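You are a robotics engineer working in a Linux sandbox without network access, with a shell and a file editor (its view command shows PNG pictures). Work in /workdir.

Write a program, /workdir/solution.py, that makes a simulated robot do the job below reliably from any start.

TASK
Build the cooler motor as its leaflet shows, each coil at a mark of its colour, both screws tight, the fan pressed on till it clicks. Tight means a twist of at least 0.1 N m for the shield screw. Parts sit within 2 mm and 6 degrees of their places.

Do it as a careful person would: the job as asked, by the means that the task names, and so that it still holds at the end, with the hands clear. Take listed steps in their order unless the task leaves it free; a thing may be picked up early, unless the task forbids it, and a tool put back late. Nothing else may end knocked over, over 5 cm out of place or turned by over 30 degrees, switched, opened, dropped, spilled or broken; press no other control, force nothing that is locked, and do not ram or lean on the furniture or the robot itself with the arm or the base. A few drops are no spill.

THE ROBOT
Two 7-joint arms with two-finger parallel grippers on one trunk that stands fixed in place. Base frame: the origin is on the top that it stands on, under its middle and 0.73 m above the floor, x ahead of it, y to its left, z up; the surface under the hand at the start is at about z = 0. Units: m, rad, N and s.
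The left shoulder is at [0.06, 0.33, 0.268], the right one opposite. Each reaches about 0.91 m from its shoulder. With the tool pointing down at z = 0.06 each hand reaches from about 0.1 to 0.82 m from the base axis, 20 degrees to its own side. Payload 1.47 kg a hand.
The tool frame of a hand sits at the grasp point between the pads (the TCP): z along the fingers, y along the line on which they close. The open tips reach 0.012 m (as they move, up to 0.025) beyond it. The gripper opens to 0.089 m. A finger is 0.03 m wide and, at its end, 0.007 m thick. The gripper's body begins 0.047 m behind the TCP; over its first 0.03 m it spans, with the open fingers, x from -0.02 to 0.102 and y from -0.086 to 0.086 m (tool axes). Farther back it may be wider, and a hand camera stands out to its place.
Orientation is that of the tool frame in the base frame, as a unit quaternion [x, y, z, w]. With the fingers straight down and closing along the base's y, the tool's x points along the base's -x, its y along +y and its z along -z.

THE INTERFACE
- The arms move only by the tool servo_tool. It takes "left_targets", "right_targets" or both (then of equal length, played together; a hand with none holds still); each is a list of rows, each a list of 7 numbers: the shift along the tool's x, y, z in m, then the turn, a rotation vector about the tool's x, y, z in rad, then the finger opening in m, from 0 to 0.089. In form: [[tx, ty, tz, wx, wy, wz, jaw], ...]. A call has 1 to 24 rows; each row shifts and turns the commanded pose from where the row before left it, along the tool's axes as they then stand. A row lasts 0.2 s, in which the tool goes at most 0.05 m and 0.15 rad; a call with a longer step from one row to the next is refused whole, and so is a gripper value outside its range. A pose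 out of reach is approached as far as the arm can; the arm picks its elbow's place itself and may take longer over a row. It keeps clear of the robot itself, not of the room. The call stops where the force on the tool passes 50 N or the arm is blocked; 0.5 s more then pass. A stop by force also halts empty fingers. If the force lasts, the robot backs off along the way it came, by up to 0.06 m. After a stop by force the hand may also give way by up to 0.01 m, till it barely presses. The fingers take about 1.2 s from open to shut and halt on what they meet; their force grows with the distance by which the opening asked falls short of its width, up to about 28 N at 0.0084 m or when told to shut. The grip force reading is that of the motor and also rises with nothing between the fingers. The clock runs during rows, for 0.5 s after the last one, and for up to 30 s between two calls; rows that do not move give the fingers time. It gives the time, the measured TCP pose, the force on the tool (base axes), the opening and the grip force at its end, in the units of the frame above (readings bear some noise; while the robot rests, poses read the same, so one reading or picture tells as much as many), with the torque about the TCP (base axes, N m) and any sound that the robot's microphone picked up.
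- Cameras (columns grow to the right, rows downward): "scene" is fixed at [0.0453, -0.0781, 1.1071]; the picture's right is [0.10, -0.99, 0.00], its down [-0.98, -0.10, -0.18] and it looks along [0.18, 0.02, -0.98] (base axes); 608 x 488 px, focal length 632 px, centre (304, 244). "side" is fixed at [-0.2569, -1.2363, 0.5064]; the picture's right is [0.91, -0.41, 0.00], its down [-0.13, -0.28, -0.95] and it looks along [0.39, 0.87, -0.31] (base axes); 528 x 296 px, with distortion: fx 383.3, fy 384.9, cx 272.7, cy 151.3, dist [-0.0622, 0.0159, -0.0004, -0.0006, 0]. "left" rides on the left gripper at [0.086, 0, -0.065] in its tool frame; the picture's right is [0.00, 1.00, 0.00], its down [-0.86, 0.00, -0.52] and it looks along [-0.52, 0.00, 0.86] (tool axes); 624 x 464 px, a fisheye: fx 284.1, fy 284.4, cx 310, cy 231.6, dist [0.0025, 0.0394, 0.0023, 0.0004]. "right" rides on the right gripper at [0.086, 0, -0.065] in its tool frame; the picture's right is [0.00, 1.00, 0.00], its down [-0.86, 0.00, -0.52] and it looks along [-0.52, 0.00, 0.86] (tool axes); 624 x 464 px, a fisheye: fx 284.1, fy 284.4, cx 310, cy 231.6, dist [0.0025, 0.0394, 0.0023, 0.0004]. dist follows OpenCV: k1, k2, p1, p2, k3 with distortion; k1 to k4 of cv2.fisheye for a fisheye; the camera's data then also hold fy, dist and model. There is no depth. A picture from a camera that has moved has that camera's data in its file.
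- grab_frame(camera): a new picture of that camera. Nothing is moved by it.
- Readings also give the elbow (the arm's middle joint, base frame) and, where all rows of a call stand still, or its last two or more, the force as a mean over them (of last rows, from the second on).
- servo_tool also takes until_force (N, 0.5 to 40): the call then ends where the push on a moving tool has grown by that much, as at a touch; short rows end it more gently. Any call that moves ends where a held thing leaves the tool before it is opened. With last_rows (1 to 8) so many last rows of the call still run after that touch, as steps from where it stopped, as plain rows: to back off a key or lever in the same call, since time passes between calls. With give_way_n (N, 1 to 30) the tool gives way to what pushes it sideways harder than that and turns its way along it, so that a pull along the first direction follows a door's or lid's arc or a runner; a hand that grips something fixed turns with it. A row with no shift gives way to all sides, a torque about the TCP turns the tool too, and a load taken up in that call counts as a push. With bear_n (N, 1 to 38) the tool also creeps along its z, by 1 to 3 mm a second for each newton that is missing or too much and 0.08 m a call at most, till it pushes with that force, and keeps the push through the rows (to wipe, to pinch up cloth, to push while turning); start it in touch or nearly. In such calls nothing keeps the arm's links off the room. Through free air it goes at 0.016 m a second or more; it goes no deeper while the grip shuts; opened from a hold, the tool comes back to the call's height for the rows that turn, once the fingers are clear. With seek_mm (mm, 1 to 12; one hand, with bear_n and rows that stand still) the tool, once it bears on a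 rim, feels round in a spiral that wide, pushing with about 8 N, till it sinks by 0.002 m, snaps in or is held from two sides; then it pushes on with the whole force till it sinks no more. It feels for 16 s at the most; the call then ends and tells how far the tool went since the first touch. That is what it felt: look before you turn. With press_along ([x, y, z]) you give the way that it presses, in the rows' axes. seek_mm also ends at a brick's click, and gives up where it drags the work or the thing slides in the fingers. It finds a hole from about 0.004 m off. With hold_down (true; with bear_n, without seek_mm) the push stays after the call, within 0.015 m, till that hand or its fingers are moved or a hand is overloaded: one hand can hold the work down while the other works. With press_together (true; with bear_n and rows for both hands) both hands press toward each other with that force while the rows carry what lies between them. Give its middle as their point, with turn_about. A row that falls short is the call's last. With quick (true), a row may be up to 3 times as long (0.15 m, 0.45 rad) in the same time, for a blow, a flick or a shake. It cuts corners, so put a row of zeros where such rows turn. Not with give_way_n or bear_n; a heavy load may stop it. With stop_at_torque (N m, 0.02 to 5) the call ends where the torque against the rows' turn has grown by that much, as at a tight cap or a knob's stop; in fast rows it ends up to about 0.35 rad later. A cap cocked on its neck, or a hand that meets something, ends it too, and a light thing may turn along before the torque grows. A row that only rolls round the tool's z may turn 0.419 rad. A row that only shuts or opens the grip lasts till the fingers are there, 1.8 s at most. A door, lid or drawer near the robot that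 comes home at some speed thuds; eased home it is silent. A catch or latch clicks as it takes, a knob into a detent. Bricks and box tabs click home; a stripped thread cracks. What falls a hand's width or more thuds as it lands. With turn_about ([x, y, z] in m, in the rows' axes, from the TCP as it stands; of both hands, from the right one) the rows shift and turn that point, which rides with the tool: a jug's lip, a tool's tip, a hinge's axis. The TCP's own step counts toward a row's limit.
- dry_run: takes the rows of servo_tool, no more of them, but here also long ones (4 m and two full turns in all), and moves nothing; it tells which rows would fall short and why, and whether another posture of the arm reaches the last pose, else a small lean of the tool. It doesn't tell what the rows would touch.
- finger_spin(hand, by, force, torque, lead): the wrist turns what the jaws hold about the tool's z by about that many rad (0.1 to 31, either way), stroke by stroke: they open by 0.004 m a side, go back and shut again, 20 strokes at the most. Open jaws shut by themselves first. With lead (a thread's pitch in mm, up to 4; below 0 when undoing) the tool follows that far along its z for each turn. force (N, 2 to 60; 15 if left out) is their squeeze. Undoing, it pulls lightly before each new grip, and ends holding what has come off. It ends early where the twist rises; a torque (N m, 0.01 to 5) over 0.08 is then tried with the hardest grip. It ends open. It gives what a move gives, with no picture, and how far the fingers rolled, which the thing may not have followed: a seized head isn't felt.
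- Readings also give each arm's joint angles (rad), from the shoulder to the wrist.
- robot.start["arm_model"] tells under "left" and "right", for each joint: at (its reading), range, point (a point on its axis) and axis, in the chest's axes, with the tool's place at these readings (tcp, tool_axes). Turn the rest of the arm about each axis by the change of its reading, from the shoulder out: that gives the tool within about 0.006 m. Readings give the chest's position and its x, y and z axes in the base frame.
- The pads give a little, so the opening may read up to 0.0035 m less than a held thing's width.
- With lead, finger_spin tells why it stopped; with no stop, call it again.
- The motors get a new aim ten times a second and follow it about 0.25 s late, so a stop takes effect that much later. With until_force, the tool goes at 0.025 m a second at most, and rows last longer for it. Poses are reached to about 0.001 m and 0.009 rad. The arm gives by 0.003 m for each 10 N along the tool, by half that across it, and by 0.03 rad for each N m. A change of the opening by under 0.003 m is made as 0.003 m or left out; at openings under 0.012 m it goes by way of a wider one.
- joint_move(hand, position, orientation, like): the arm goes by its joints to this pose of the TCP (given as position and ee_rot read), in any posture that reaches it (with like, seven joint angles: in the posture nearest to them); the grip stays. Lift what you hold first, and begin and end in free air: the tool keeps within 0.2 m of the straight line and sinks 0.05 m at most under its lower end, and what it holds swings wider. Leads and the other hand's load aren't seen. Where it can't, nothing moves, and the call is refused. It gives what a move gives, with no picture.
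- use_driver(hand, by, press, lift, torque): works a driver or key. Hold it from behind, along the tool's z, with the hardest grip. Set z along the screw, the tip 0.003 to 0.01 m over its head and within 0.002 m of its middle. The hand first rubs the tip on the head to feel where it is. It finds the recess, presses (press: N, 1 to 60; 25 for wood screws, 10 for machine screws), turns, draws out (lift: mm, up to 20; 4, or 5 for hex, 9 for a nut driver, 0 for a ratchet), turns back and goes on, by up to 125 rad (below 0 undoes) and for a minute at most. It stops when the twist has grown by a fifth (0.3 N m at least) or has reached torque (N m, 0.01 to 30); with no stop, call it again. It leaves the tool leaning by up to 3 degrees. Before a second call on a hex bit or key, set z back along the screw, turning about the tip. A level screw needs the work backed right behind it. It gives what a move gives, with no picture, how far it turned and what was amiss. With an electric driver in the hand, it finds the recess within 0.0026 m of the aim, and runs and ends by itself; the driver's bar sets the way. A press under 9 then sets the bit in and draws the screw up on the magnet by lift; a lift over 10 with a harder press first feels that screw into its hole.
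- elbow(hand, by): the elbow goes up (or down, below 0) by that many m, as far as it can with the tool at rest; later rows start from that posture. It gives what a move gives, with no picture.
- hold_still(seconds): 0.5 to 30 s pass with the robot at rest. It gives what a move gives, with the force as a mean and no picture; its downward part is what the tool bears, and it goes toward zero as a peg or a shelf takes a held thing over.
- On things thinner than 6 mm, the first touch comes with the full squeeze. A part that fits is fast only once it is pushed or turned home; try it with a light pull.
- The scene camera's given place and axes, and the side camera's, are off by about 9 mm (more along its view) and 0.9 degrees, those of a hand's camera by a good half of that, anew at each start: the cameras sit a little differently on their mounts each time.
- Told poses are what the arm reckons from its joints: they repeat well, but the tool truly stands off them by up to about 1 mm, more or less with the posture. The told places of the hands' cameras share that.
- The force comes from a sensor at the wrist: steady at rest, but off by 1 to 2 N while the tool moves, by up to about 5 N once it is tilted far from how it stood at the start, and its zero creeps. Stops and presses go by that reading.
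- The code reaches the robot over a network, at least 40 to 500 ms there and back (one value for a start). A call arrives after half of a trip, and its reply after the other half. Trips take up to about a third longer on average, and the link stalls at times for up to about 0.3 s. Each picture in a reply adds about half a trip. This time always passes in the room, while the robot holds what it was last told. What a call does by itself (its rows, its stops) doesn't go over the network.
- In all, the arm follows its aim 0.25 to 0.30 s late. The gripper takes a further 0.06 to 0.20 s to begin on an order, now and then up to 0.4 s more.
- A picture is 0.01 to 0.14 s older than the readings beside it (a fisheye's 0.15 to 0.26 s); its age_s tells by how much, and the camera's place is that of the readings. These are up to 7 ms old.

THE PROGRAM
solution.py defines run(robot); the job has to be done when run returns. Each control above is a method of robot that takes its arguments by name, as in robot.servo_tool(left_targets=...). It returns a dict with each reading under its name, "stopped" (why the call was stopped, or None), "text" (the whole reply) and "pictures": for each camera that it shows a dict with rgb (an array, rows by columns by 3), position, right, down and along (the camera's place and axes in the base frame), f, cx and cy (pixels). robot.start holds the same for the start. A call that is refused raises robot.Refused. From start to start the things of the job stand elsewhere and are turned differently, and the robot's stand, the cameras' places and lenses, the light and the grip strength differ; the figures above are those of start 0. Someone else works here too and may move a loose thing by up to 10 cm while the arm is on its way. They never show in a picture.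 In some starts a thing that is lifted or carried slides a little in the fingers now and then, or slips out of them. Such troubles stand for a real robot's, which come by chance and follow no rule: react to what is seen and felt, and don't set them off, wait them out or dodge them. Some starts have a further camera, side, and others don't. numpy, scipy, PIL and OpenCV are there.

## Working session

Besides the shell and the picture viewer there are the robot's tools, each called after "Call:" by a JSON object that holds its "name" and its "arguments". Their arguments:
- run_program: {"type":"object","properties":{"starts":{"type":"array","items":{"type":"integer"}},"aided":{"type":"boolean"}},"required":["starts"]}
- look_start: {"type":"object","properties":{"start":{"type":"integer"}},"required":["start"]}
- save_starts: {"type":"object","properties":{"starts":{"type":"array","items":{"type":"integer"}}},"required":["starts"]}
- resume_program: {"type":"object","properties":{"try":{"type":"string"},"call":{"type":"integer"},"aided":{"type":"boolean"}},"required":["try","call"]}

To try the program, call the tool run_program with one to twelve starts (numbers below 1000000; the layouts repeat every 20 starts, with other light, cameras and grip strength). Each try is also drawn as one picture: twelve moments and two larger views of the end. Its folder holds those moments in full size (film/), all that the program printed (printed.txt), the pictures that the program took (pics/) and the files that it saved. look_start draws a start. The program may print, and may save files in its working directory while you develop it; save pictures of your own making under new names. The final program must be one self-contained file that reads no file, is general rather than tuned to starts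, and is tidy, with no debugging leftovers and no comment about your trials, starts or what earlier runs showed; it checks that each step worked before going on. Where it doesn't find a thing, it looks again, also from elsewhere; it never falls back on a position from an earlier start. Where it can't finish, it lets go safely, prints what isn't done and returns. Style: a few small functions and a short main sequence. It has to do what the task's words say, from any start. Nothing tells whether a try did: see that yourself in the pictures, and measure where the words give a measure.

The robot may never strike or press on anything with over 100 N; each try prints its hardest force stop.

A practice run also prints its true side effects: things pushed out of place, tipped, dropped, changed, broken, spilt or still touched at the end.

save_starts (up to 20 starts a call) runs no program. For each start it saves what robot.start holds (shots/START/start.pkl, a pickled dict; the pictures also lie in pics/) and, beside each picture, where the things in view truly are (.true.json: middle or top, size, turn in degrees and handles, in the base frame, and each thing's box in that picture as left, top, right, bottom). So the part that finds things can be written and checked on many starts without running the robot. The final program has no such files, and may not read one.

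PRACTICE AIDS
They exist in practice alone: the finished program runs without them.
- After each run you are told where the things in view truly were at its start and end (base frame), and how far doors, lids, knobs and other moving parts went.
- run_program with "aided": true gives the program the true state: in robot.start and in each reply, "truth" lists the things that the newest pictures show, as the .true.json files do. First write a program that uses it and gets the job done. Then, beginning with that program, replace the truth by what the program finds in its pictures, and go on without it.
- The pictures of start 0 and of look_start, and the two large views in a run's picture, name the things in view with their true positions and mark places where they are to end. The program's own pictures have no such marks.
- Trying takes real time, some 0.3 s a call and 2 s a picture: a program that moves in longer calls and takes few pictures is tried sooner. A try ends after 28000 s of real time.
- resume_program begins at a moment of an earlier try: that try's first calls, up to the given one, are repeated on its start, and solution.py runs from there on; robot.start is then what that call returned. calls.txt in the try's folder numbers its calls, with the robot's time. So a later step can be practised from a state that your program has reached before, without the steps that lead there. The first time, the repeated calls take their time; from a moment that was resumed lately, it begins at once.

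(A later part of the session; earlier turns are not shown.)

View /workdir/runs/044_start129/film.png

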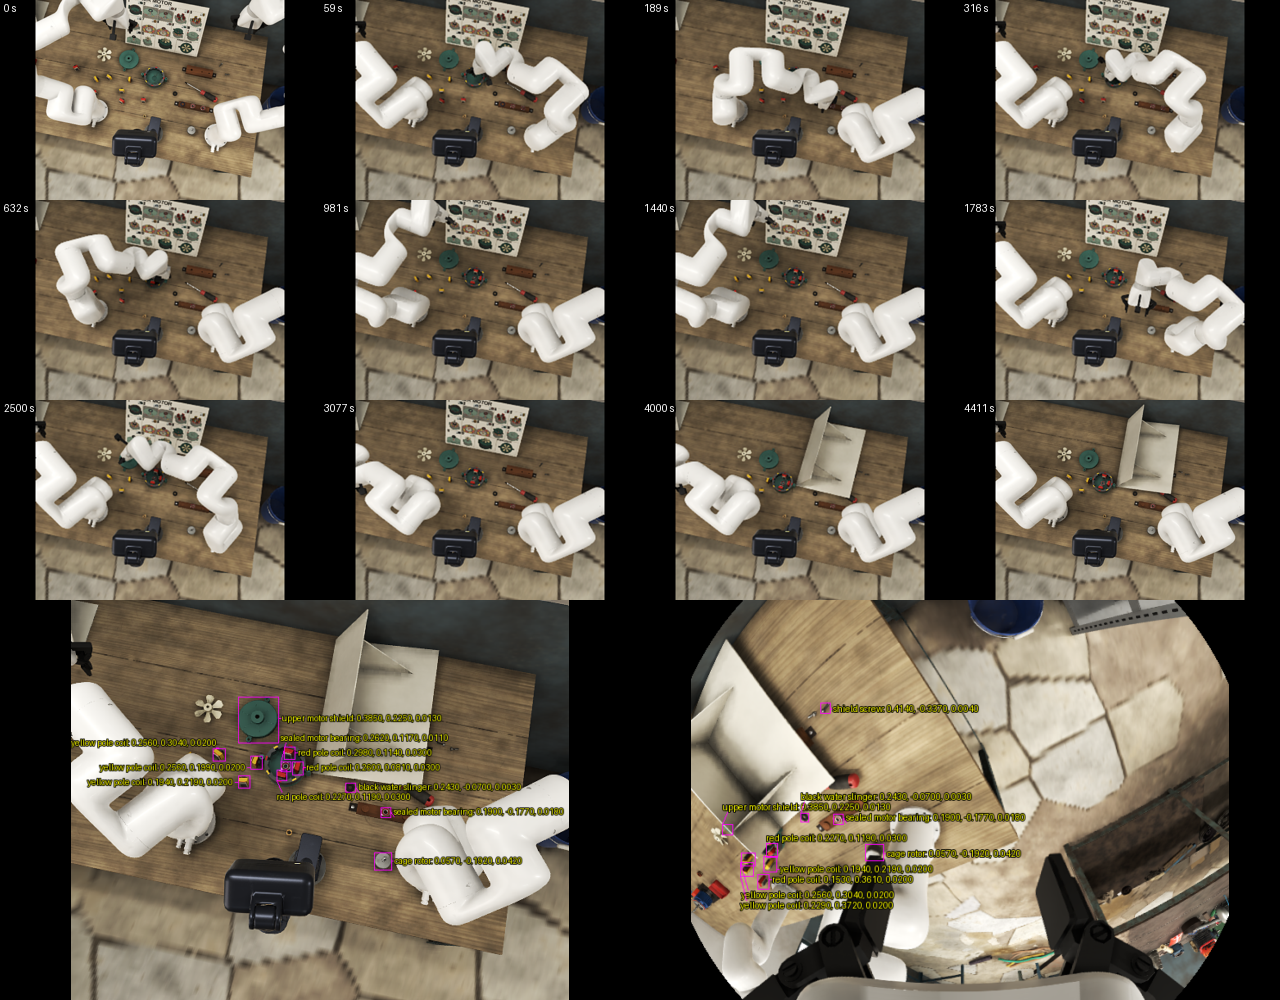

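```bash
cd /workdir && cat src/e_bench.py src/f_moves.py
```

```text
# ---------------------------------------------------------------- what is known of the bench

KINDS = (HOUSING, SHIELD, BLOCK, DRIVER, FAN, RED_COIL, YELLOW_COIL, ROTOR, RAIL, BEARING, WASHER, SPACER,
         SLINGER, SCREW)
SURE = 0.25  # the likeness from which a thing counts as seen
DEBUG = False


def best_views(views, place, radius, count):
    """The views that show most of what lies round a place, from nearest by."""
    def poorness(view):
        shown = view.shows(place + level_shifts(0.6 * radius, 3)).mean()
        return (length(view.eye - place) ** 2 + 4 * radius ** 2) / (view.eye[2] * shown ** 2 + 1e-9)
    return [view for view in sorted(views, key=poorness)[:count] if poorness(view) < 100]


def square(place, reach):
    return [(middle - reach, middle + reach) for middle in place[:2]]


class Bench:
    """The arms and the things seen so far. A thing with a score of 0 has gone from its place."""

    def __init__(self, robot):
        self.robot, self.arms = robot, [Arm(robot, side) for side in ("left", "right")]
        self.stands = [Thing(POST, np.eye(4), 1)] + [Thing(COLUMN, shift(*arm.base), 1) for arm in self.arms]
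        self.things, self.mistakes, self.area = [], [], ((-0.02, 0.72), (-0.6, 0.3))
        self.wall = 0.68  # how far ahead the hands may go
        self.marks = {}  # for each kind of coil, the angles of its marks on the housing
        self.home = None  # where the driver lay when it was first taken
        self.unchecked = None  # the arm, the part and the hold of a part that was let go over its seat

    def other(self, arm):
        return self.arms[1 - self.arms.index(arm)]

    def look(self, arm):
        picture = self.robot.grab_frame(camera=arm.side)["pictures"][arm.side]
        load = [solid.placed(arm.held.at) for solid in arm.held.kind.solids] if arm.held else []
        return arm.view(picture, load + arm.links(False) + self.other(arm).links(True))

    def of(self, kind):
        return [thing for thing in self.things if thing.kind is kind]

    def near(self, place, reach, but=None):
        return [thing for thing in self.stands + self.things
                if thing is not but and thing.score and length(thing.place[:2] - place[:2]) < thing.kind.radius + reach]

    def room(self, tool, points, but=None):
        """How far these points of the tool keep off all things."""
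        points = carried(tool, points)
        return min([0.03, self.wall - points[:, 0].max()]
                   + [clearance(thing.kind.solids, thing.at, points) for thing in self.near(tool[:3, 3], 0.25, but)])

    def floors(self, kind, place):
        """The heights on which a thing of that kind could rest about there."""
        supports = [thing for thing in self.near(place, 0.01) if thing.fitted or thing.kind in (RAIL, BLOCK)]
        if kind.radius > 0.03 or not supports:
            return {0.0, PEG_HEIGHT} if kind in (WASHER, BEARING) and not self.of(RAIL) else {0.0}
        rays = unit(level_shifts(0.005, 3) - (0, 0, 1))
        depths = [cast(thing.kind.solids, thing.at, place * (1, 1, 0) + (0, 0, 1), rays)[0] for thing in supports]
        return set(np.maximum(1 - np.min(depths, axis=0), 0).round(3).tolist())

    def locate(self, kind, views, place, reach, but=None):
        """The likeliest thing of that kind near a place, if any. Colours tell where it is, edges how it lies."""
        views = best_views(views, place, kind.radius, 3)
        hiding, guesses, found = self.near(place, 0.08, but), [], []
        floors = self.floors(kind, place) if views else ()
        if kind is SCREW:
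            screws = [screw_near(views, place, floor, max(reach, 0.01), hiding) for floor in floors]
            return max(screws, key=lambda screw: screw.score, default=None)
        for floor, stance in product(floors, range(len(kind.stances))):
            poses = best_poses(kind, kind.poses(place, floor, stance), views[:2], reach, hiding)
            unlike = [at for at in poses if length(step_between(poses[0], at)[3:]) > 0.7]
            guesses += [(likeness(kind, at, views[:2], hiding), at) for at in [poses[0], *unlike[:1]]]
        guesses.sort(key=lambda guess: -guess[0])
        for score, at in guesses[:4]:
            if score > max(0.3 * SURE, guesses[0][0] - (0.1 if kind is ROTOR else 0.25)):
                tilt = 0.2 if kind is ROTOR and at[2, 2] < 0.99 else 0.01  # it may lean on something
                for _ in range(3 if kind in (DRIVER, RAIL) else 1 + (kind is ROTOR)):
                    at, explained = refine(kind, at, views[:2], (4, 4, 0.01, tilt, tilt, 10), hiding)
                thing = Thing(kind, at, likeness(kind, at, views, hiding))
                found.append((max(explained, 1) * (thing.score + 0.2), thing))
                if DEBUG: print("      ", kind.name, at[:3, 3].round(3), round(heading(at[:3, 0])), at[2].round(1)[:3], round(score, 2), round(thing.score, 2), round(explained))
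        return max(found, key=lambda pair: pair[0], default=(0, None))[1]

    def taken(self, found):
        """Whether a known thing is where this one seems to be."""
        return any(clearance(thing.kind.solids, thing.at, found.place[None]) < 0
                   or clearance(thing.kind.solids, thing.at, carried(found.at, found.kind.corners)) < -0.3 * found.kind.radius
                   or (thing.kind.key == found.kind.key and apart(thing.at, found.at) < 0.8 * found.kind.radius)
                   for thing in self.near(found.place, 0.05))

    def merit(self, thing):
        """A find's score, which counts less in an unusual stance, and for a screw right beside other things:
        their edges look like one."""
        unusual = abs(thing.at[2, 2] - thing.kind.stances[0][0][2, 2]) > 0.5
        crowded = thing.kind is SCREW and max(1 - self.room(thing.at, np.zeros((1, 3)), thing) / 0.015, 0)
        return thing.score / (1 + unusual + 2 * crowded)

    def search(self, kinds, views, area, on_top=False):
        """Adds what the views show of the things that are not yet known; with `on_top`, also on other things.
        A thing that has toppled may hide its telltale colour, so any unexplained spot is tried in the end."""
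        for kind, colour in [(kind, kind.key) for kind in kinds] + [(kind, "other") for kind in kinds if kind.radius < 0.06]:
            missing = kind.count - len(self.of(kind))
            if not missing:
                continue
            hiding = [thing for thing in self.near(np.zeros(3), np.inf)
                      if not (thing.kind is RAIL and kind in (WASHER, BEARING))
                      and not (on_top and thing.kind in (RAIL, BLOCK, HOUSING, SHIELD) and colour != "other")]
            places, found = hints(kind, colour, views, area, hiding), []
            for place in places[:missing + 9]:
                if sum(self.merit(thing) > 1.8 * SURE for thing in found) < missing:
                    thing = self.locate(kind, views, place, 0.075 if kind is DRIVER else 0.5 * kind.radius)
                    if thing and not self.taken(thing) and all(apart(thing.at, other.at) > 0.003 for other in found):
                        thing.score *= 0.7 ** sum(old.kind is kind and apart(old.at, thing.at) < 0.01 for old in self.mistakes)
                        found.append(thing)
            note(kind.name, colour, len(places), [(*t.place[:2].round(3).tolist(), round(t.score, 2)) for t in found])
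            for thing in sorted(found, key=self.merit, reverse=True):
                inside = all(low < value < high for value, (low, high) in zip(thing.place, area))
                if inside and thing.score > SURE and len(self.of(kind)) < kind.count and not self.taken(thing):
                    self.things.append(thing)

    def place_leaflet(self, views):
        self.search([LEAFLET], views, ((0.3, 0.85), self.area[1]))
        for leaflet in self.of(LEAFLET):
            leaflet.at = leaflet_pose(leaflet.at, views)
            self.wall = leaflet.place[0] + 0.1  # it stands with its back to the wall

    def track(self, thing, views, freedom):
        """The pose in these views of the motor's leading part, or None where the newest does not show it about there."""
        kind, hiding = self.seen_as(thing, 0.12)
        turned = best_poses(kind, [thing.at @ turn("z", angle) for angle in range(-15, 16, 3)], views, 0.005, hiding)[0]
        starts = [thing.at, turned] if length(step_between(thing.at, turned) * (8, 8, 0, 0, 0, 1)) > 0.03 else [thing.at]
        at = best_fit(kind, starts, views, freedom, hiding)
        voted = best_poses(kind, [at], views[-1:], 0.015, hiding)[0]
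        scores = [likeness(kind, guess, views[-1:], hiding) for guess in (at, voted)]
        note("track", kind.name, np.round(scores, 2), (step_between(thing.at, at) * (1e3, 1e3, 1e3, 57, 57, 57)).round(1),
             round(apart(at, voted) * 1e3, 1), len(starts))
        return at if scores[0] > 0.4 * SURE and (apart(at, voted) < 0.004 or scores[0] > 0.85 * scores[1]) else None

    def seen_as(self, lead, reach):
        """The shape that the motor shows with this leading part, and the things round it that may hide some of it."""
        held = [arm.held for arm in self.arms]  # each view has a held thing masked where it then was
        hiding = [thing for thing in self.near(lead.place, reach, lead) if thing not in held]
        if lead.kind is HOUSING:
            return HOUSING, hiding
        return CLOSED, [thing for thing in hiding if not (thing.fitted and thing.kind in (HOUSING, SCREW))]

    def hidden(self, thing, view):
        """Whether other things hide much of this one in that view."""
        rays = carried(thing.at, thing.kind.corners) - view.eye
        return np.mean(np.any([cast(other.kind.solids, other.at, view.eye, unit(rays))[0] < np.linalg.norm(rays, axis=1) - 0.005
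                               for other in self.near(thing.place, 0.08, thing)], axis=0)) > 0.5

    def confirm(self, thing, views):
        """Measures a loose thing afresh from near by."""
        found = self.locate(thing.kind, views, thing.place, 0.012, thing)
        hiding = self.near(thing.place, 0.08, thing)
        least = -found.score if found and thing.kind is SCREW else 0.4 * SURE  # a screw mirrors the colours round it
        if not found or found.score < 0.8 * SURE or likeness(thing.kind, found.at, views[-1:], hiding) < least:
            self.lose(thing)
            raise Trouble(f"the {thing.kind.name} is not where it was")
        at = thing.kind.nearest_twin(found.at, thing.at)
        step, thing.at, thing.score = step_between(thing.at, at), at, found.score
        note("confirm", thing.kind.name, round(found.score, 2), (step * (1e3, 1e3, 1e3, 57, 57, 57)).round(1))
        if length(step[3:]) > 0.4:
            raise Trouble(f"the {thing.kind.name} lies otherwise than it seemed")

    def lose(self, thing):
        thing.score, thing.fitted = 0.0, False
        self.mistakes.append(Thing(thing.kind, thing.at))

    def part(self, kind):
        return next((thing for thing in self.of(kind) if thing.fitted), None)

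    @property
    def lead(self):
        """The part by which the motor is best seen."""
        return self.part(SHIELD) or self.part(HOUSING)

    @property
    def motor(self):
        """The motor's pose on the bench's top."""
        return shift(z=-self.lead.place[2]) @ self.lead.at

    def move_motor(self, change):
        for thing in self.things:
            if thing.fitted:
                thing.at = change @ thing.at

    def track_motor(self, views):
        """Follows the motor, which stands loose."""
        lead = self.lead
        at = self.track(lead, views, (2, 2, 1 if len(views) > 1 else 0.1, 0.01, 0.01, 3))
        moved = at is None
        if moved:
            at = self.whereabouts(lead, views[-1:])
        self.move_motor(shift(z=lead.place[2] - at[2, 3]) @ at @ inverse(lead.at))
        if moved:
            raise Trouble("the motor is not where it was")

    def whereabouts(self, lead, views):
        """The pose of the motor's leading part after the motor has been moved."""
        kind, hiding = self.seen_as(lead, 0.25)
        hiding = [thing for thing in hiding if not thing.fitted]
        at = best_poses(kind, [lead.at @ turn("z", angle) for angle in range(-90, 90, 6)], views, 0.11, hiding)[0]
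        at = refine(kind, at, views, (4, 4, 0.1, 0.01, 0.01, 8), hiding)[0]
        return at if likeness(kind, at, views, hiding) > 0.5 * SURE else lead.at


def note(*words):
    print("   ", *words)


# ---------------------------------------------------------------- getting about

SAFE_HEIGHT, FOREARM = 0.12, 0.055


def raised(tool, outline, height=SAFE_HEIGHT):
    """The pose, lifted till the outline is that high."""
    return shift(z=max(height - (outline @ tool[2, :3]).min() - tool[2, 3], 0)) @ tool


def forearm_room(bench, arm, postures):
    """How far the forearm's middle keeps off the tall things in these postures, up to what it needs."""
    pivots = arm.chain(np.array(postures))[1]
    line = np.linspace(pivots[:, 3], pivots[:, 4], 10).reshape(-1, 3)
    return min(clearance(thing.kind.solids, thing.at, line, FOREARM) for thing in bench.of(LEAFLET) + bench.stands[:1])


def leeway(bench, arm, tools, gap):
    """For each pose: how far it keeps outside of what the robot forbids round the columns of its arms."""
    body = [(0, 0, 0), (0.07, 0, -0.08), (0, 0, -0.25)]
    return np.minimum(arm.own_leeway(tools, gap), level_distance(tools, body, bench.other(arm).base) - 0.215)


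def best_tool(bench, arm, tools, gap, load=(), but=None, extra=0.0, margin=0.0003):
    """(cost, index) of the handiest of these poses that the arm reaches from above, its fingers `gap` apart,
    carrying the points `load`, and with that margin between the hand and all things."""
    tools, hand = np.array(tools), gripper_skin(round(gap / MM))
    outline, spare = np.array([*hand, *load]), leeway(bench, arm, tools, gap)
    lowest = (hand @ tools[:, 2, :3].T).min(0) + tools[:, 2, 3]
    usable = np.flatnonzero((tools[:, 2, 2] < -0.5) & (np.abs(tools[:, 2, 1]) < 0.24) & (lowest > -0.003) & (spare > 0))
    best = np.inf, None
    if not len(usable):
        return best
    angles, costs = arm.postures([*tools[usable], *(raised(tool, outline) for tool in tools[usable])])
    low, high = np.split(angles, 2)
    tight = 300 * np.maximum(0.008 - spare, 0) + 1000 * np.maximum(-0.0012 - lowest, 0)
    costs = costs.reshape(2, -1).sum(0) + (extra + 10 * np.abs(tools[:, 2, 1]) + tight)[usable]
    costs[np.abs(low - high).max(1) > 1.5] = np.inf
    for row in np.argsort(costs):
        if costs[row] >= best[0]:
            break
        room = bench.room(tools[usable[row]], hand, but)
        if room > margin and forearm_room(bench, arm, [low[row], high[row]]) >= FOREARM:
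            best = min(best, (costs[row] + 0.004 / (room + 0.001), usable[row]))
    return best


def way_is_free(bench, arm, stops):
    """Whether the arm keeps clear of all things, or as clear as at its ends, as the joints go evenly through these postures."""
    outline, ends = arm.outline()[::3], np.array(stops)[[0, -1]]
    margin = min(0.012, *(bench.room(tool, outline, arm.held) - 0.002 for tool in arm.chain(ends)[0]))
    postures = np.concatenate([np.linspace(a, b, 14)[1:-1] for a, b in zip(stops, stops[1:])])
    return forearm_room(bench, arm, postures) > forearm_room(bench, arm, ends) - 0.005 and all(
        carried(tool, outline)[:, 2].min() > 0.05 and bench.room(tool, outline, arm.held) > margin
        for tool in arm.chain(postures)[0])


def lift(arm, height=SAFE_HEIGHT):
    """Raises the hand; close to its own column, which bulges, it first draws back from that."""
    top, short = raised(arm.aim, arm.outline(), height)[2, 3], 0.005 - arm.own_leeway(arm.aim[None], arm.gap)[0]
    if top > arm.aim[2, 3] + 0.003:
        if short > 0:
            arm.feel(shift(*unit((arm.aim[:3, 3] - arm.base)[:2]) * (short + 0.01), 0.7 * (short + 0.01)) @ arm.aim, None, 0.02)
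        arm.rise(max(top - arm.aim[2, 3], 0))


def leap(bench, arm, tool):
    """Takes the hand to a pose by the joints, if need be by way of a higher one; False if there is no such way."""
    for share, height in ((None, 0), (1, 0.17), (0.85, 0.22), (0.7, 0.3), (1.2, 0.3)):
        tools = [tool]
        if share:
            middle = arm.chain((arm.angles + arm.postures(tools)[0]) / 2)[0][0]
            middle[:2, 3] = arm.base[:2] + share * (middle[:2, 3] - arm.base[:2])
            tools.insert(0, raised(middle, arm.outline(), height))
        angles, costs = arm.postures(tools)
        if np.isfinite(costs).all() and way_is_free(bench, arm, [arm.angles, *angles]) and all(map(arm.jump, tools, angles)):
            return True
    return False


def line_is_free(bench, arm, start, end):
    """Whether the tool can go evenly from the one pose to the other."""
    tools = np.array([nudged(start, step_between(start, end) * share) for share in np.linspace(0, 1, 5)])
    angles, costs = arm.postures(tools)
    return (np.isfinite(costs).all() and np.abs(np.diff(angles, axis=0)).max() < 1 and way_is_free(bench, arm, angles)
            and leeway(bench, arm, tools[1:], arm.gap).min() > 0)


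def gate(bench, arm, tool):
    """A roomier pose from which a straight way leads to this one, or else the pose itself."""
    ways = (np.array([x, y * arm.base[1], 0.25]) - tool[:3, 3]
            for x, y in ((0.32, 0.6), (0.36, 1), (0.3, 0), (0.2, 1.7), (0, 1.7)))
    gates = (shift(*way * 0.18 / max(length(way), 0.18)) @ tool for way in ways)
    return next((gate for gate in gates if line_is_free(bench, arm, tool, gate)), tool)


def swing(bench, arm, tool):
    """Lifts the hand and takes it to a pose in free air. Out of a tight spot, and into one, it goes in a straight line."""
    lift(arm)
    for height in (SAFE_HEIGHT, 0.25, None):
        if leap(bench, arm, tool):
            return
        if line_is_free(bench, arm, arm.aim, tool) or leap(bench, arm, gate(bench, arm, tool)):
            return arm.slide(tool)
        if height:
            lift(arm, height)
            arm.feel(gate(bench, arm, arm.aim), force=None, pace=0.025)
    raise Trouble(f"the {arm.side} arm finds no way")


def park(bench, arm):
    """Takes the hand high up and out to its own side."""
    if not arm.parked:
        y = min(1.7 * arm.base[1], bench.area[1][1] + 0.05)
        swing(bench, arm, tool_down((0.32 if abs(y) < 0.5 else 0.24, y, 0.42), np.sign(y) * 30))
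        arm.parked = True


def travel(bench, arm, tool):
    park(bench, bench.other(arm))
    swing(bench, arm, tool)


def look_over(bench, arm, tool, place):
    """Takes the hand above a pose, its camera as nearly over the place as still shows it; gives the view."""
    def shown(tool):
        camera = tool @ arm.mount
        rays = unit(place + level_shifts(0.005, 2) - camera[:3, 3])
        faces = cast(gripper(round(arm.gap / MM))[:-1], tool, camera[:3, 3], rays)[1]
        return (rays @ camera[:3, 2]).mean() > 0.84 and faces.max() < 0

    outline = arm.outline()
    high = raised(tool, outline, max(SAFE_HEIGHT, place[2] + 0.05))
    aside = (place - (high @ arm.mount)[:3, 3]) * (1, 1, 0)
    tools = np.array([shift(*aside * share) @ high @ shift(y=side)
                      for side in (0, -0.02, 0.02) for share in (1, 0.7, 0.4, 0.2, 0)])
    (angles, costs), (plain, cost) = arm.postures(tools), arm.postures([high])
    good = (costs < cost + 0.5) & (np.abs(angles - plain).max(1) < 1) & (leeway(bench, arm, tools, arm.gap) > 0.004)
    travel(bench, arm, next((tool for tool, posture in zip(tools[good], angles[good]) if shown(tool) and bench.room(
        tool, outline, arm.held) > 0.015 and forearm_room(bench, arm, [posture]) >= FOREARM), high))
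    return bench.look(arm)


def come_down(arm, tool):
    """Goes level to above the pose and warily down to it."""
    arm.slide(shift(z=max(arm.aim[2, 3] - tool[2, 3], 0)) @ tool)
    arm.slide(tool, force=5)


def viewpoints(arm, place, distance, pitches):
    """Tool poses from which the camera looks at the place."""
    ahead = carried(arm.mount, (0, 0, distance))
    tools = [tool_down((0, 0, 0), angle, pitch) for pitch in pitches for angle in turns(30)]
    return [shift(*(place - carried(tool, ahead))) @ tool for tool in tools]


def look_at(bench, places, distance):
    """Views of these places, each by the arm that gets there best."""
    hand, rounds, views = gripper_skin(round(OPEN / MM)), [], []
    for x, y in dict.fromkeys(tuple(np.clip(place[:2], *np.transpose(bench.area))) for place in places):
        place, options = np.array([x, y, 0]), []
        for arm in bench.arms:
            if not arm.held:
                tools = [raised(tool, hand) for tool in viewpoints(arm, place, distance, (22, 5, 40))]
                cost, index = best_tool(bench, arm, tools, OPEN, extra=np.repeat((0, 1, 1), 12), margin=0.025)
                options.append((cost + 0.3 * arm.parked + length(place - arm.base), arm, tools[index or 0]))
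        rounds.append(min(options, key=lambda option: option[0]))
    for cost, arm, tool in sorted(rounds, key=lambda option: (option[1].parked, option[1].side)):
        if np.isfinite(cost):
            arm.grip(OPEN)
            try:
                travel(bench, arm, tool)
            except Trouble:
                continue
            views.append(bench.look(arm))
    return views


def grid(area, spacing):
    """Places that cover the area, row after row."""
    xs, ys = (low + (high - low) * (np.arange(count) + 0.5) / count
              for low, high in area for count in [round((high - low) / spacing)])
    return [np.array([x, y, 0.0]) for row, y in enumerate(ys) for x in xs[::-1 if row % 2 else 1]]


def calibrate(bench, arm):
    """Finds how the hand's camera truly sits, from the housing's marks seen from several sides."""
    housing, hand = bench.part(HOUSING), arm.outline()
    marks = [(turn("z", angle) @ shift(MARK_RADIUS, 0, 0.0212))[:3, 3] for angle in turns(45)]
    tools = [tool @ shift(y=aside) for distance in (0.2, 0.27) for aside in (0, 0.04, -0.04)
             for tool in viewpoints(arm, housing.place, distance, (0, 20, 35))]
    angles, costs = arm.postures(tools)
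    usable = [index for index in np.flatnonzero((costs < costs.min() + 1.5) & (leeway(bench, arm, np.array(tools), OPEN) > 0))
              if carried(tools[index], hand)[:, 2].min() > 0.11 and bench.room(tools[index], hand[::4]) > 0.025]
    traits = np.array([[*carried(inverse(tools[index]), housing.place) / 0.1, *tools[index][:2, 1]] for index in usable])
    chosen = [0]
    for _ in range(5):
        chosen.append(np.linalg.norm(traits[:, None] - traits[chosen], axis=2).min(1).argmax())
    views, seen = [], []
    for index in sorted((usable[number] for number in chosen), key=lambda index: angles[index, 6]):
        travel(bench, arm, tools[index])
        view = bench.look(arm)
        at = best_poses(HOUSING, [housing.at @ turn("z", angle) for angle in range(-12, 13, 4)], [view], 0.03)[0]
        for _ in range(2):
            at = refine(HOUSING, at, [view], (8, 8, 10, 1, 1, 4))[0]
        views.append(view)
        seen.append(view.project(carried(at, marks)))

    def errors(guess):
        arm.offset[:] = guess[:6]
        at = nudged(housing.at, np.r_[guess[6:8], 0, 0, 0, guess[8]])
        return np.r_[np.ravel([view.project(carried(at, marks)) for view in views]) - np.ravel(seen), 30 * guess[:6]]

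    fit = least_squares(errors, np.zeros(9), loss="soft_l1", f_scale=0.5, x_scale=0.01)
    misfit = np.median(np.abs(errors(fit.x)))
    note("calibrated", arm.side, fit.x.round(4), round(misfit, 2), np.abs(errors(fit.x)[:-6]).reshape(len(views), -1).mean(1).round(2))
    housing.at = nudged(housing.at, np.r_[fit.x[6:8], 0, 0, 0, fit.x[8]])
    if misfit > 1:
        raise Trouble(f"the {arm.side} camera's pictures disagree")
    return views


def persist(action, bench, *arguments, tries=3):
    """Repeats an action that runs into trouble, each time from a safe height."""
    for left in reversed(range(tries)):
        try:
            for arm in bench.arms:
                lift(arm)
            return action(bench, *arguments)
        except SETBACKS as trouble:
            print(f"{trouble}; trying again" if left else trouble)
            if not left:
                raise


def read_marks(bench, views):
    """Notes which four of the housing's marks are yellow and which red."""
    def redness(angle):
        mark = (bench.motor @ turn("z", angle) @ shift(MARK_RADIUS, 0, MARK_HEIGHT))[None, None, :3, 3]
        return sum((view.votes("red", view.pixels(mark)) - view.votes("yellow", view.pixels(mark))).sum() for view in views)

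    angles = sorted(turns(45), key=redness)
    bench.marks = {YELLOW_COIL: sorted(angles[:4]), RED_COIL: sorted(angles[4:])}


def survey(bench):
    """Finds the housing, measures the cameras on it and looks over the bench around it."""
    bench.things.clear()
    views = [bench.look(arm) for arm in bench.arms]
    bench.place_leaflet(views)
    bench.search([HOUSING], views, bench.area)
    if not bench.of(HOUSING):
        views = look_at(bench, grid(((0.2, 0.5), bench.area[1]), 0.3), 0.35)
        bench.place_leaflet(views)
        bench.search([HOUSING], views, bench.area)
    if not bench.of(HOUSING):
        raise Trouble("the housing is not to be seen")
    housing = bench.of(HOUSING)[0]
    housing.fitted = True
    bench.area = (-0.02, housing.place[0] + 0.3), (housing.place[1] - 0.56, housing.place[1] + 0.56)
    close = [view for arm in bench.arms for view in persist(calibrate, bench, arm)]
    read_marks(bench, close)
    bench.place_leaflet(views + close)
    views = close + look_at(bench, grid(bench.area, 0.23), 0.28)
    bench.place_leaflet(views)
    bench.search(KINDS, views, bench.area)


def find(bench, kind):
    """The loose things of a kind. Looks for what has gone from its place, in ever wider rounds."""
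    for gone in [thing for thing in bench.things if not thing.score]:
        bench.things.remove(gone)
        known, middle = len(bench.things), gone.place * (1, 1, 0)
        for reach, spacing in ((0.1, 0.1), (0.22, 0.15)):
            if len(bench.things) == known:
                views = look_at(bench, grid(square(middle, reach), spacing), 0.24)
                bench.search([gone.kind], views, square(middle, reach + 0.08), on_top=True)
        for thing in bench.things[known:]:
            thing.tried = gone.tried
    for spacing, distance in ((0.23, 0.3), (0.16, 0.22)):
        if all(thing.fitted for thing in bench.of(kind)):
            bench.search(KINDS, look_at(bench, grid(bench.area, spacing), distance), bench.area, on_top=spacing < 0.2)
    loose = [thing for thing in bench.of(kind) if not thing.fitted]
    if not loose:
        bench.mistakes.clear()
        raise Trouble(f"no {kind.name} is to be seen")
    return loose
```

```bash
cd /workdir && cat src/g_handling.py
```

```text
# ---------------------------------------------------------------- taking things and laying them down

def holds(height, width, depth, headings=(0,), leans=(0,), offsets=(0,), cost=0.0, frame=UPRIGHT, spare=SPARE):
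    """Ways to pinch a thing at a height on its axis; that point lies `depth` behind the fingertips and
    one of the `offsets` beside the pads' middle (mm, degrees)."""
    return [Hold(frame @ shift(z=height * MM) @ turn("z", angle) @ turn("x", 180) @ turn("y", lean)
                 @ shift(offset * MM, 0, depth * MM - finger_reach(width * MM)), width * MM,
                 cost + min(abs(lean), 45) / 18 + abs(offset) / 14, min(width * MM + spare, OPEN))
            for angle, lean, offset in product(headings, leans, offsets)]


def corner_holds(height, width, headings=(0,)):
    """Holds by the lower corner of leaning fingers, or by the edge of upright ones."""
    return [hold for side, cost in ((1, 0.4), (-1, 0.9))
            for hold in holds(height, width, 2.5, headings, side * np.array((0, 12, 24, 35, 46)), [side * 11], cost)]


def far_holds(height, width):
    """Holds that get at a ring close to the arm's own column, which wide open fingers come nearer to."""
    return holds(height, width, 1, (0, 7), [-35], [-8.5], 1.5, spare=OPEN)


ANY_LEAN, ANY_OFFSET = (-90, -65, -45, -33, -20, 0, 20, 33, 45, 65, 90), (0, -11, 11)
COIL_HOLDS = holds(16.5, 16.8, 3.4, (90, 270), frame=shift(x=-0.0011))
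HOLDS = {  # these serve to fit the thing
    WASHER: holds(0, 26, 3.5) + corner_holds(0, 26) + holds(0, 26, 1.2, cost=2),
    BEARING: holds(2, 26, 3.5) + corner_holds(2.5, 26),
    RED_COIL: COIL_HOLDS, YELLOW_COIL: COIL_HOLDS,
    ROTOR: holds(13, 10, 6, leans=range(-45, 46, 15)) + holds(36, 8, 3, leans=both(45), cost=2),
    SPACER: holds(0, 16, 3.5) + corner_holds(1.5, 16),
    SHIELD: holds(10, 38, 3, turns(20, 180)) + corner_holds(11.5, 38, turns(60, 180)),
    SCREW: holds(10, 11, 3.3, leans=[-31], offsets=[11.3]),
    SLINGER: holds(0, 26, 2) + corner_holds(2, 26),
    FAN: holds(6, 24, 5, (0, 30)) + corner_holds(6, 24),
    DRIVER: holds(-14, 27.5, 10, leans=[90])}
COIL_SHIFTS = (holds(3, 26, 6, (90, 270), ANY_LEAN, spare=0.009) + holds(3, 26, 6, (0, 180), ANY_LEAN, cost=1, spare=0.009)
               + holds(0, 26, 3, turns(90), (-57, -33, 33, 57), both(10), cost=0.5, spare=0.009)
               + holds(0, 40, 3, (0, 180), range(-135, 136, 15), cost=2, frame=turn("x", 90)))
SHIFTING_HOLDS = {  # these serve only to move it to a better spot
    RED_COIL: COIL_SHIFTS, YELLOW_COIL: COIL_SHIFTS,
    ROTOR: (holds(-20, 44, 8, leans=(-120, -90, -62, 62, 90, 120), cost=0.5)
            + holds(13, 10, 6, leans=(-90, -62, 62, 90), cost=1)),
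    BEARING: far_holds(1.5, 26), SPACER: far_holds(1, 16), SLINGER: far_holds(2.3, 26),
    SCREW: (holds(10, 11, 4, leans=both(81), offsets=ANY_OFFSET)
            + holds(10, 11, 3, leans=(-111, -51, 51, 111), offsets=both(11), cost=0.5)
            + holds(-4, 6, 2.5, leans=(-135, -81, 81, 135), offsets=both(11), cost=1.5)
            + holds(0, 24, 4, (0, 180), offsets=ANY_OFFSET, cost=3, frame=turn("x", 81))),
    DRIVER: holds(-14, 27.5, 10, leans=[-90]) + holds(-14, 27.5, 4, leans=(-115, -65, 65, 115), cost=2)}


def handiest(bench, arm, thing, poses, hold):
    """(cost, pose): the one of these poses of the thing, or of their twins, at which the arm best has that hold."""
    poses = [at @ twin for at in poses for twin in thing.kind.twins]
    tools = [at @ hold.tool for at in poses]
    again = [sum(np.abs(tool - tried).max() < 0.3 for tried in thing.tried) for tool in tools]
    load = carried(inverse(hold.tool), thing.kind.corners)
    cost, index = best_tool(bench, arm, tools, hold.opening, load, thing, extra=0.7 * np.array(again) ** 2)
    return cost, poses[index or 0]


def best_move(bench, thing, start, goals, choice):
    """(arm, hold, the twin of `start` to which the hold refers) for taking the thing to one of its goals,
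    which are listed by arm; None if none of the holds in `choice` will do."""
    least, move = np.inf, None
    for hold, arm in product(sorted(choice, key=lambda hold: hold.cost), goals):
        if hold.cost + 0.3 < least:
            cost, twin = handiest(bench, arm, thing, [start], hold)
            cost += hold.cost + 0.2 * arm.parked
            if cost < least:
                cost += handiest(bench, arm, thing, goals[arm], hold)[0]
            if cost < least:
                least, move = cost, (arm, hold, twin)
    note("move", thing.kind.name, round(least, 1), move and (move[0].side, round(move[1].cost, 1)))
    return move


def where_to(bench, arm, poses):
    """The handiest of these poses for the held thing; None if the arm has it at none of them."""
    cost, at = handiest(bench, arm, arm.held, poses, arm.hold())
    return at if np.isfinite(cost) else None


def track_held(arm, view, freedom=None):
    """Corrects the held thing's pose in the tool: it may have slid, and the driver may have swung between the pads."""
    freedom = freedom or ((0.3, 0.5, 1.5, 1, 3, 1) if arm.held.kind is DRIVER else (0.05, 0.4, 1, 0.3, 0.05, 1))
    at = refine(arm.held.kind, view.tool @ arm.grasp, [arm.unmasked(view)], freedom, axes=view.tool[:3, :3])[0]
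    note("held", arm.held.kind.name, (step_between(arm.grasp, inverse(view.tool) @ at) * (1e3, 1e3, 1e3, 57, 57, 57)).round(1))
    arm.held.at, arm.grasp = at, inverse(view.tool) @ at


def close_on(arm, thing, hold):
    arm.grip(0)
    note("gap", round(arm.gap * 1e3, 1), hold.width * 1e3)
    if not hold.width - 0.0045 < arm.gap < hold.width + 0.002:
        arm.grip(max(arm.gap, hold.width) + SPARE)
        raise Trouble(f"the fingers did not close on the {thing.kind.name} as they should")
    arm.held, arm.grasp = thing, inverse(hold.tool)
    arm.grasp[[0, 2], 3] = carried(inverse(arm.tool), thing.place)[[0, 2]]


def reach_for(bench, thing, arm, hold, twin):
    """Brings the fingers to a thing, which is measured anew on the way."""
    thing.at = twin
    thing.tried += (twin @ hold.tool,)
    arm.grip(hold.opening)
    views = [look_over(bench, arm, thing.at @ hold.tool, thing.place)]
    bench.confirm(thing, views)
    come_down(arm, raised(thing.at @ hold.tool, arm.outline(), thing.top + 0.02))
    views.append(bench.look(arm))
    if not bench.hidden(thing, views[-1]):
        bench.confirm(thing, views)
    tool = raised(thing.at @ hold.tool, arm.outline(), -0.0012)
    if bench.room(tool, arm.outline(), thing) < 0:
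        raise Trouble(f"there is no room for the fingers at the {thing.kind.name}")
    above = raised(tool, arm.outline(), thing.top + 0.008)
    arm.slide(above @ shift(y=-carried(inverse(tool), above[:3, 3])[1]), force=4)  # from there the pads pass the thing edgewise
    if arm.feel(tool, pace=0.002) > 0.0025:
        raise Trouble(f"the fingers met something at the {thing.kind.name}")


def pick(bench, thing, arm, hold, twin):
    reach_for(bench, thing, arm, hold, twin)
    if thing.kind is DRIVER and bench.home is None:
        bench.home = thing.at
    arm.grip(0)
    if arm.gap < 0.002:
        bench.lose(thing)
    close_on(arm, thing, hold)
    lift(arm)


def way_to_touch(bench, thing):
    """(arm, hold) for setting the tips of the shut fingers on top of a thing; None if neither hand gets there."""
    corners = carried(thing.at, thing.kind.corners)
    top = inverse(thing.at) @ shift(*corners[corners[:, 2] > thing.top - 0.001].mean(0))
    choice = [Hold(hold.tool @ shift(y=aside * MM), 0, hold.cost + abs(aside) / 5, 0) for aside in (0, -4.5, 4.5)
              for lean, offset in ((0, 0), (0, 11), (0, -11), (15, 12), (-15, -12), (35, 13), (-35, -13))
              for hold in holds(0, 0, 0, turns(15), [lean], [offset], frame=top)]
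    tools, costs = [thing.at @ hold.tool for hold in choice], np.array([hold.cost for hold in choice])
    options = {arm: best_tool(bench, arm, tools, 0, but=thing, extra=costs) for arm in bench.arms}
    arm = min(options, key=lambda arm: options[arm][0])
    return None if options[arm][1] is None else (arm, choice[options[arm][1]])


def drag_clear(bench, thing, arm, hold):
    """Draws a thing that lies too close to others for any hold toward the open, under the fingertips."""
    reach_for(bench, thing, arm, hold, thing.at)
    shapes = arm.outline(), carried(inverse(arm.aim) @ thing.at, thing.kind.corners)
    way = max((0.035 * turn("z", angle)[:3, 0] for angle in turns(15)), key=lambda way: sum(
        bench.room(shift(*way * share) @ arm.aim, shape, thing) for share in (0.15, 0.5, 1) for shape in shapes))
    arm.rows([np.zeros(6)] * 5 + [np.r_[way @ arm.aim[:3, :3] / 14, 0, 0, 0]] * 14, bear_n=4)
    arm.aim, thing.score = arm.tool, 0.0
    lift(arm)


def lay_down(bench, arm, at):
    """Sets the held thing on the bench in that pose."""
    thing = arm.held
    travel(bench, arm, raised(at @ inverse(arm.grasp), arm.outline()))
    track_held(arm, bench.look(arm))
    tool = at @ inverse(arm.grasp)
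    arm.slide(raised(tool, arm.outline(), 0.06))
    arm.feel(shift(z=0.012) @ tool, pace=0.004)
    arm.feel(shift(z=-0.006) @ tool)
    if thing.kind.foot(thing.at) > 0.008:
        bench.stands.append(Thing(thing.kind, at, 1))
        raise Trouble(f"something is in the way of the {thing.kind.name}")
    arm.release()
    thing.at, thing.tried = at, ()
    lift(arm)


def free_poses(bench, thing, stance):
    """Spot by spot, the poses in which the thing would rest with room all round; first where both arms reach."""
    points = skin(thing.kind.solids, 0.015)
    for spot in sorted(grid(((0.15, 0.51), (-0.36, 0.36)), 0.06), key=lambda spot: length(spot - (0.33, 0, 0))):
        choice = thing.kind.poses(spot, 0, stance)
        poses = [at for at in choice[::len(choice) // 13 + 1] if bench.room(at, points, thing) > 0.028]
        if poses:
            yield poses


def set_aside(bench, arm):
    for stance in range(len(arm.held.kind.stances)):
        for poses in free_poses(bench, arm.held, stance):
            at = where_to(bench, arm, poses)
            if at is not None:
                return lay_down(bench, arm, at)
    raise Trouble(f"there is no spot for the {arm.held.kind.name}")


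def way_aside(bench, thing, goals=None):
    """(move, poses) that take a thing to a free spot, if possible so that one more move takes it to a goal,
    or at least sets it upright."""
    kind, choice = thing.kind, HOLDS[thing.kind] + SHIFTING_HOLDS.get(thing.kind, [])

    def ready(at):
        return not goals or best_move(bench, thing, at, goals, HOLDS[kind])

    def rightable(at):
        return not goals or best_move(bench, thing, at, dict.fromkeys(bench.arms, kind.poses(at[:3, 3])[::2]), choice)

    for stance, helps in ((0, ready), (min(kind.stance_of(thing.at), ON_ITS_SIDE), rightable)):
        for poses in islice(free_poses(bench, thing, stance), 0, 12, 3):
            if best_move(bench, thing, thing.at, dict.fromkeys(bench.arms, poses), choice):
                poses = list(filter(helps, poses))
                move = poses and best_move(bench, thing, thing.at, dict.fromkeys(bench.arms, poses), choice)
                if move:
                    return move, poses
    return None


def hindrance(bench, place, way, but):
    """The loose thing near a place without which `way()` gives a way, if there is one."""
    for other in sorted(bench.near(place, 0.15, but), key=lambda other: length(other.place - place)):
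        if other.kind in HOLDS and not other.fitted:
            score, other.score = other.score, 0.0
            found, other.score = way(), score
            if found:
                return other
    return None


def shift_over(bench, thing, goals):
    """Moves a thing to a better spot, or else what keeps the hands from it or from its goals."""
    def placeable():
        return any(np.isfinite(handiest(bench, arm, thing, goals[arm], hold)[0]) for arm in goals for hold in HOLDS[thing.kind])

    if placeable():
        moved, way = thing, way_aside(bench, thing, goals) or way_aside(bench, thing)
        if not way:
            moved = hindrance(bench, thing.place, lambda: way_aside(bench, thing), thing)
    else:
        moved, way = hindrance(bench, next(iter(goals.values()))[0][:3, 3], placeable, thing), None
    way = way or moved and way_aside(bench, moved)
    touch = not way and placeable() and way_to_touch(bench, thing)
    if touch:
        drag_clear(bench, thing, *touch)
        raise Trouble(f"the {thing.kind.name} had to be drawn out of a corner")
    if not way:
        bench.lose(moved or thing)
        raise Trouble(f"neither hand gets at the {thing.kind.name} or its place")
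    (arm, hold, twin), poses = way
    pick(bench, moved, arm, hold, twin)
    at = where_to(bench, arm, poses)
    return set_aside(bench, arm) if at is None else lay_down(bench, arm, at)


def fetch(bench, kind, goals):
    """Takes a thing of that kind so that it can be brought to one of the goals; gives the arm that has it."""
    things = sorted(find(bench, kind), key=lambda thing: 0.1 * len(thing.tried) - bench.merit(thing))
    for _ in range(4):
        for thing in things:
            move = best_move(bench, thing, thing.at, goals, HOLDS[kind])
            if move:
                pick(bench, thing, *move)
                return move[0]
        shift_over(bench, things[0], goals)
    raise Trouble(f"the {kind.name} cannot be taken the right way")


def holder(bench):
    return next((arm for arm in bench.arms if arm.held), None)
```

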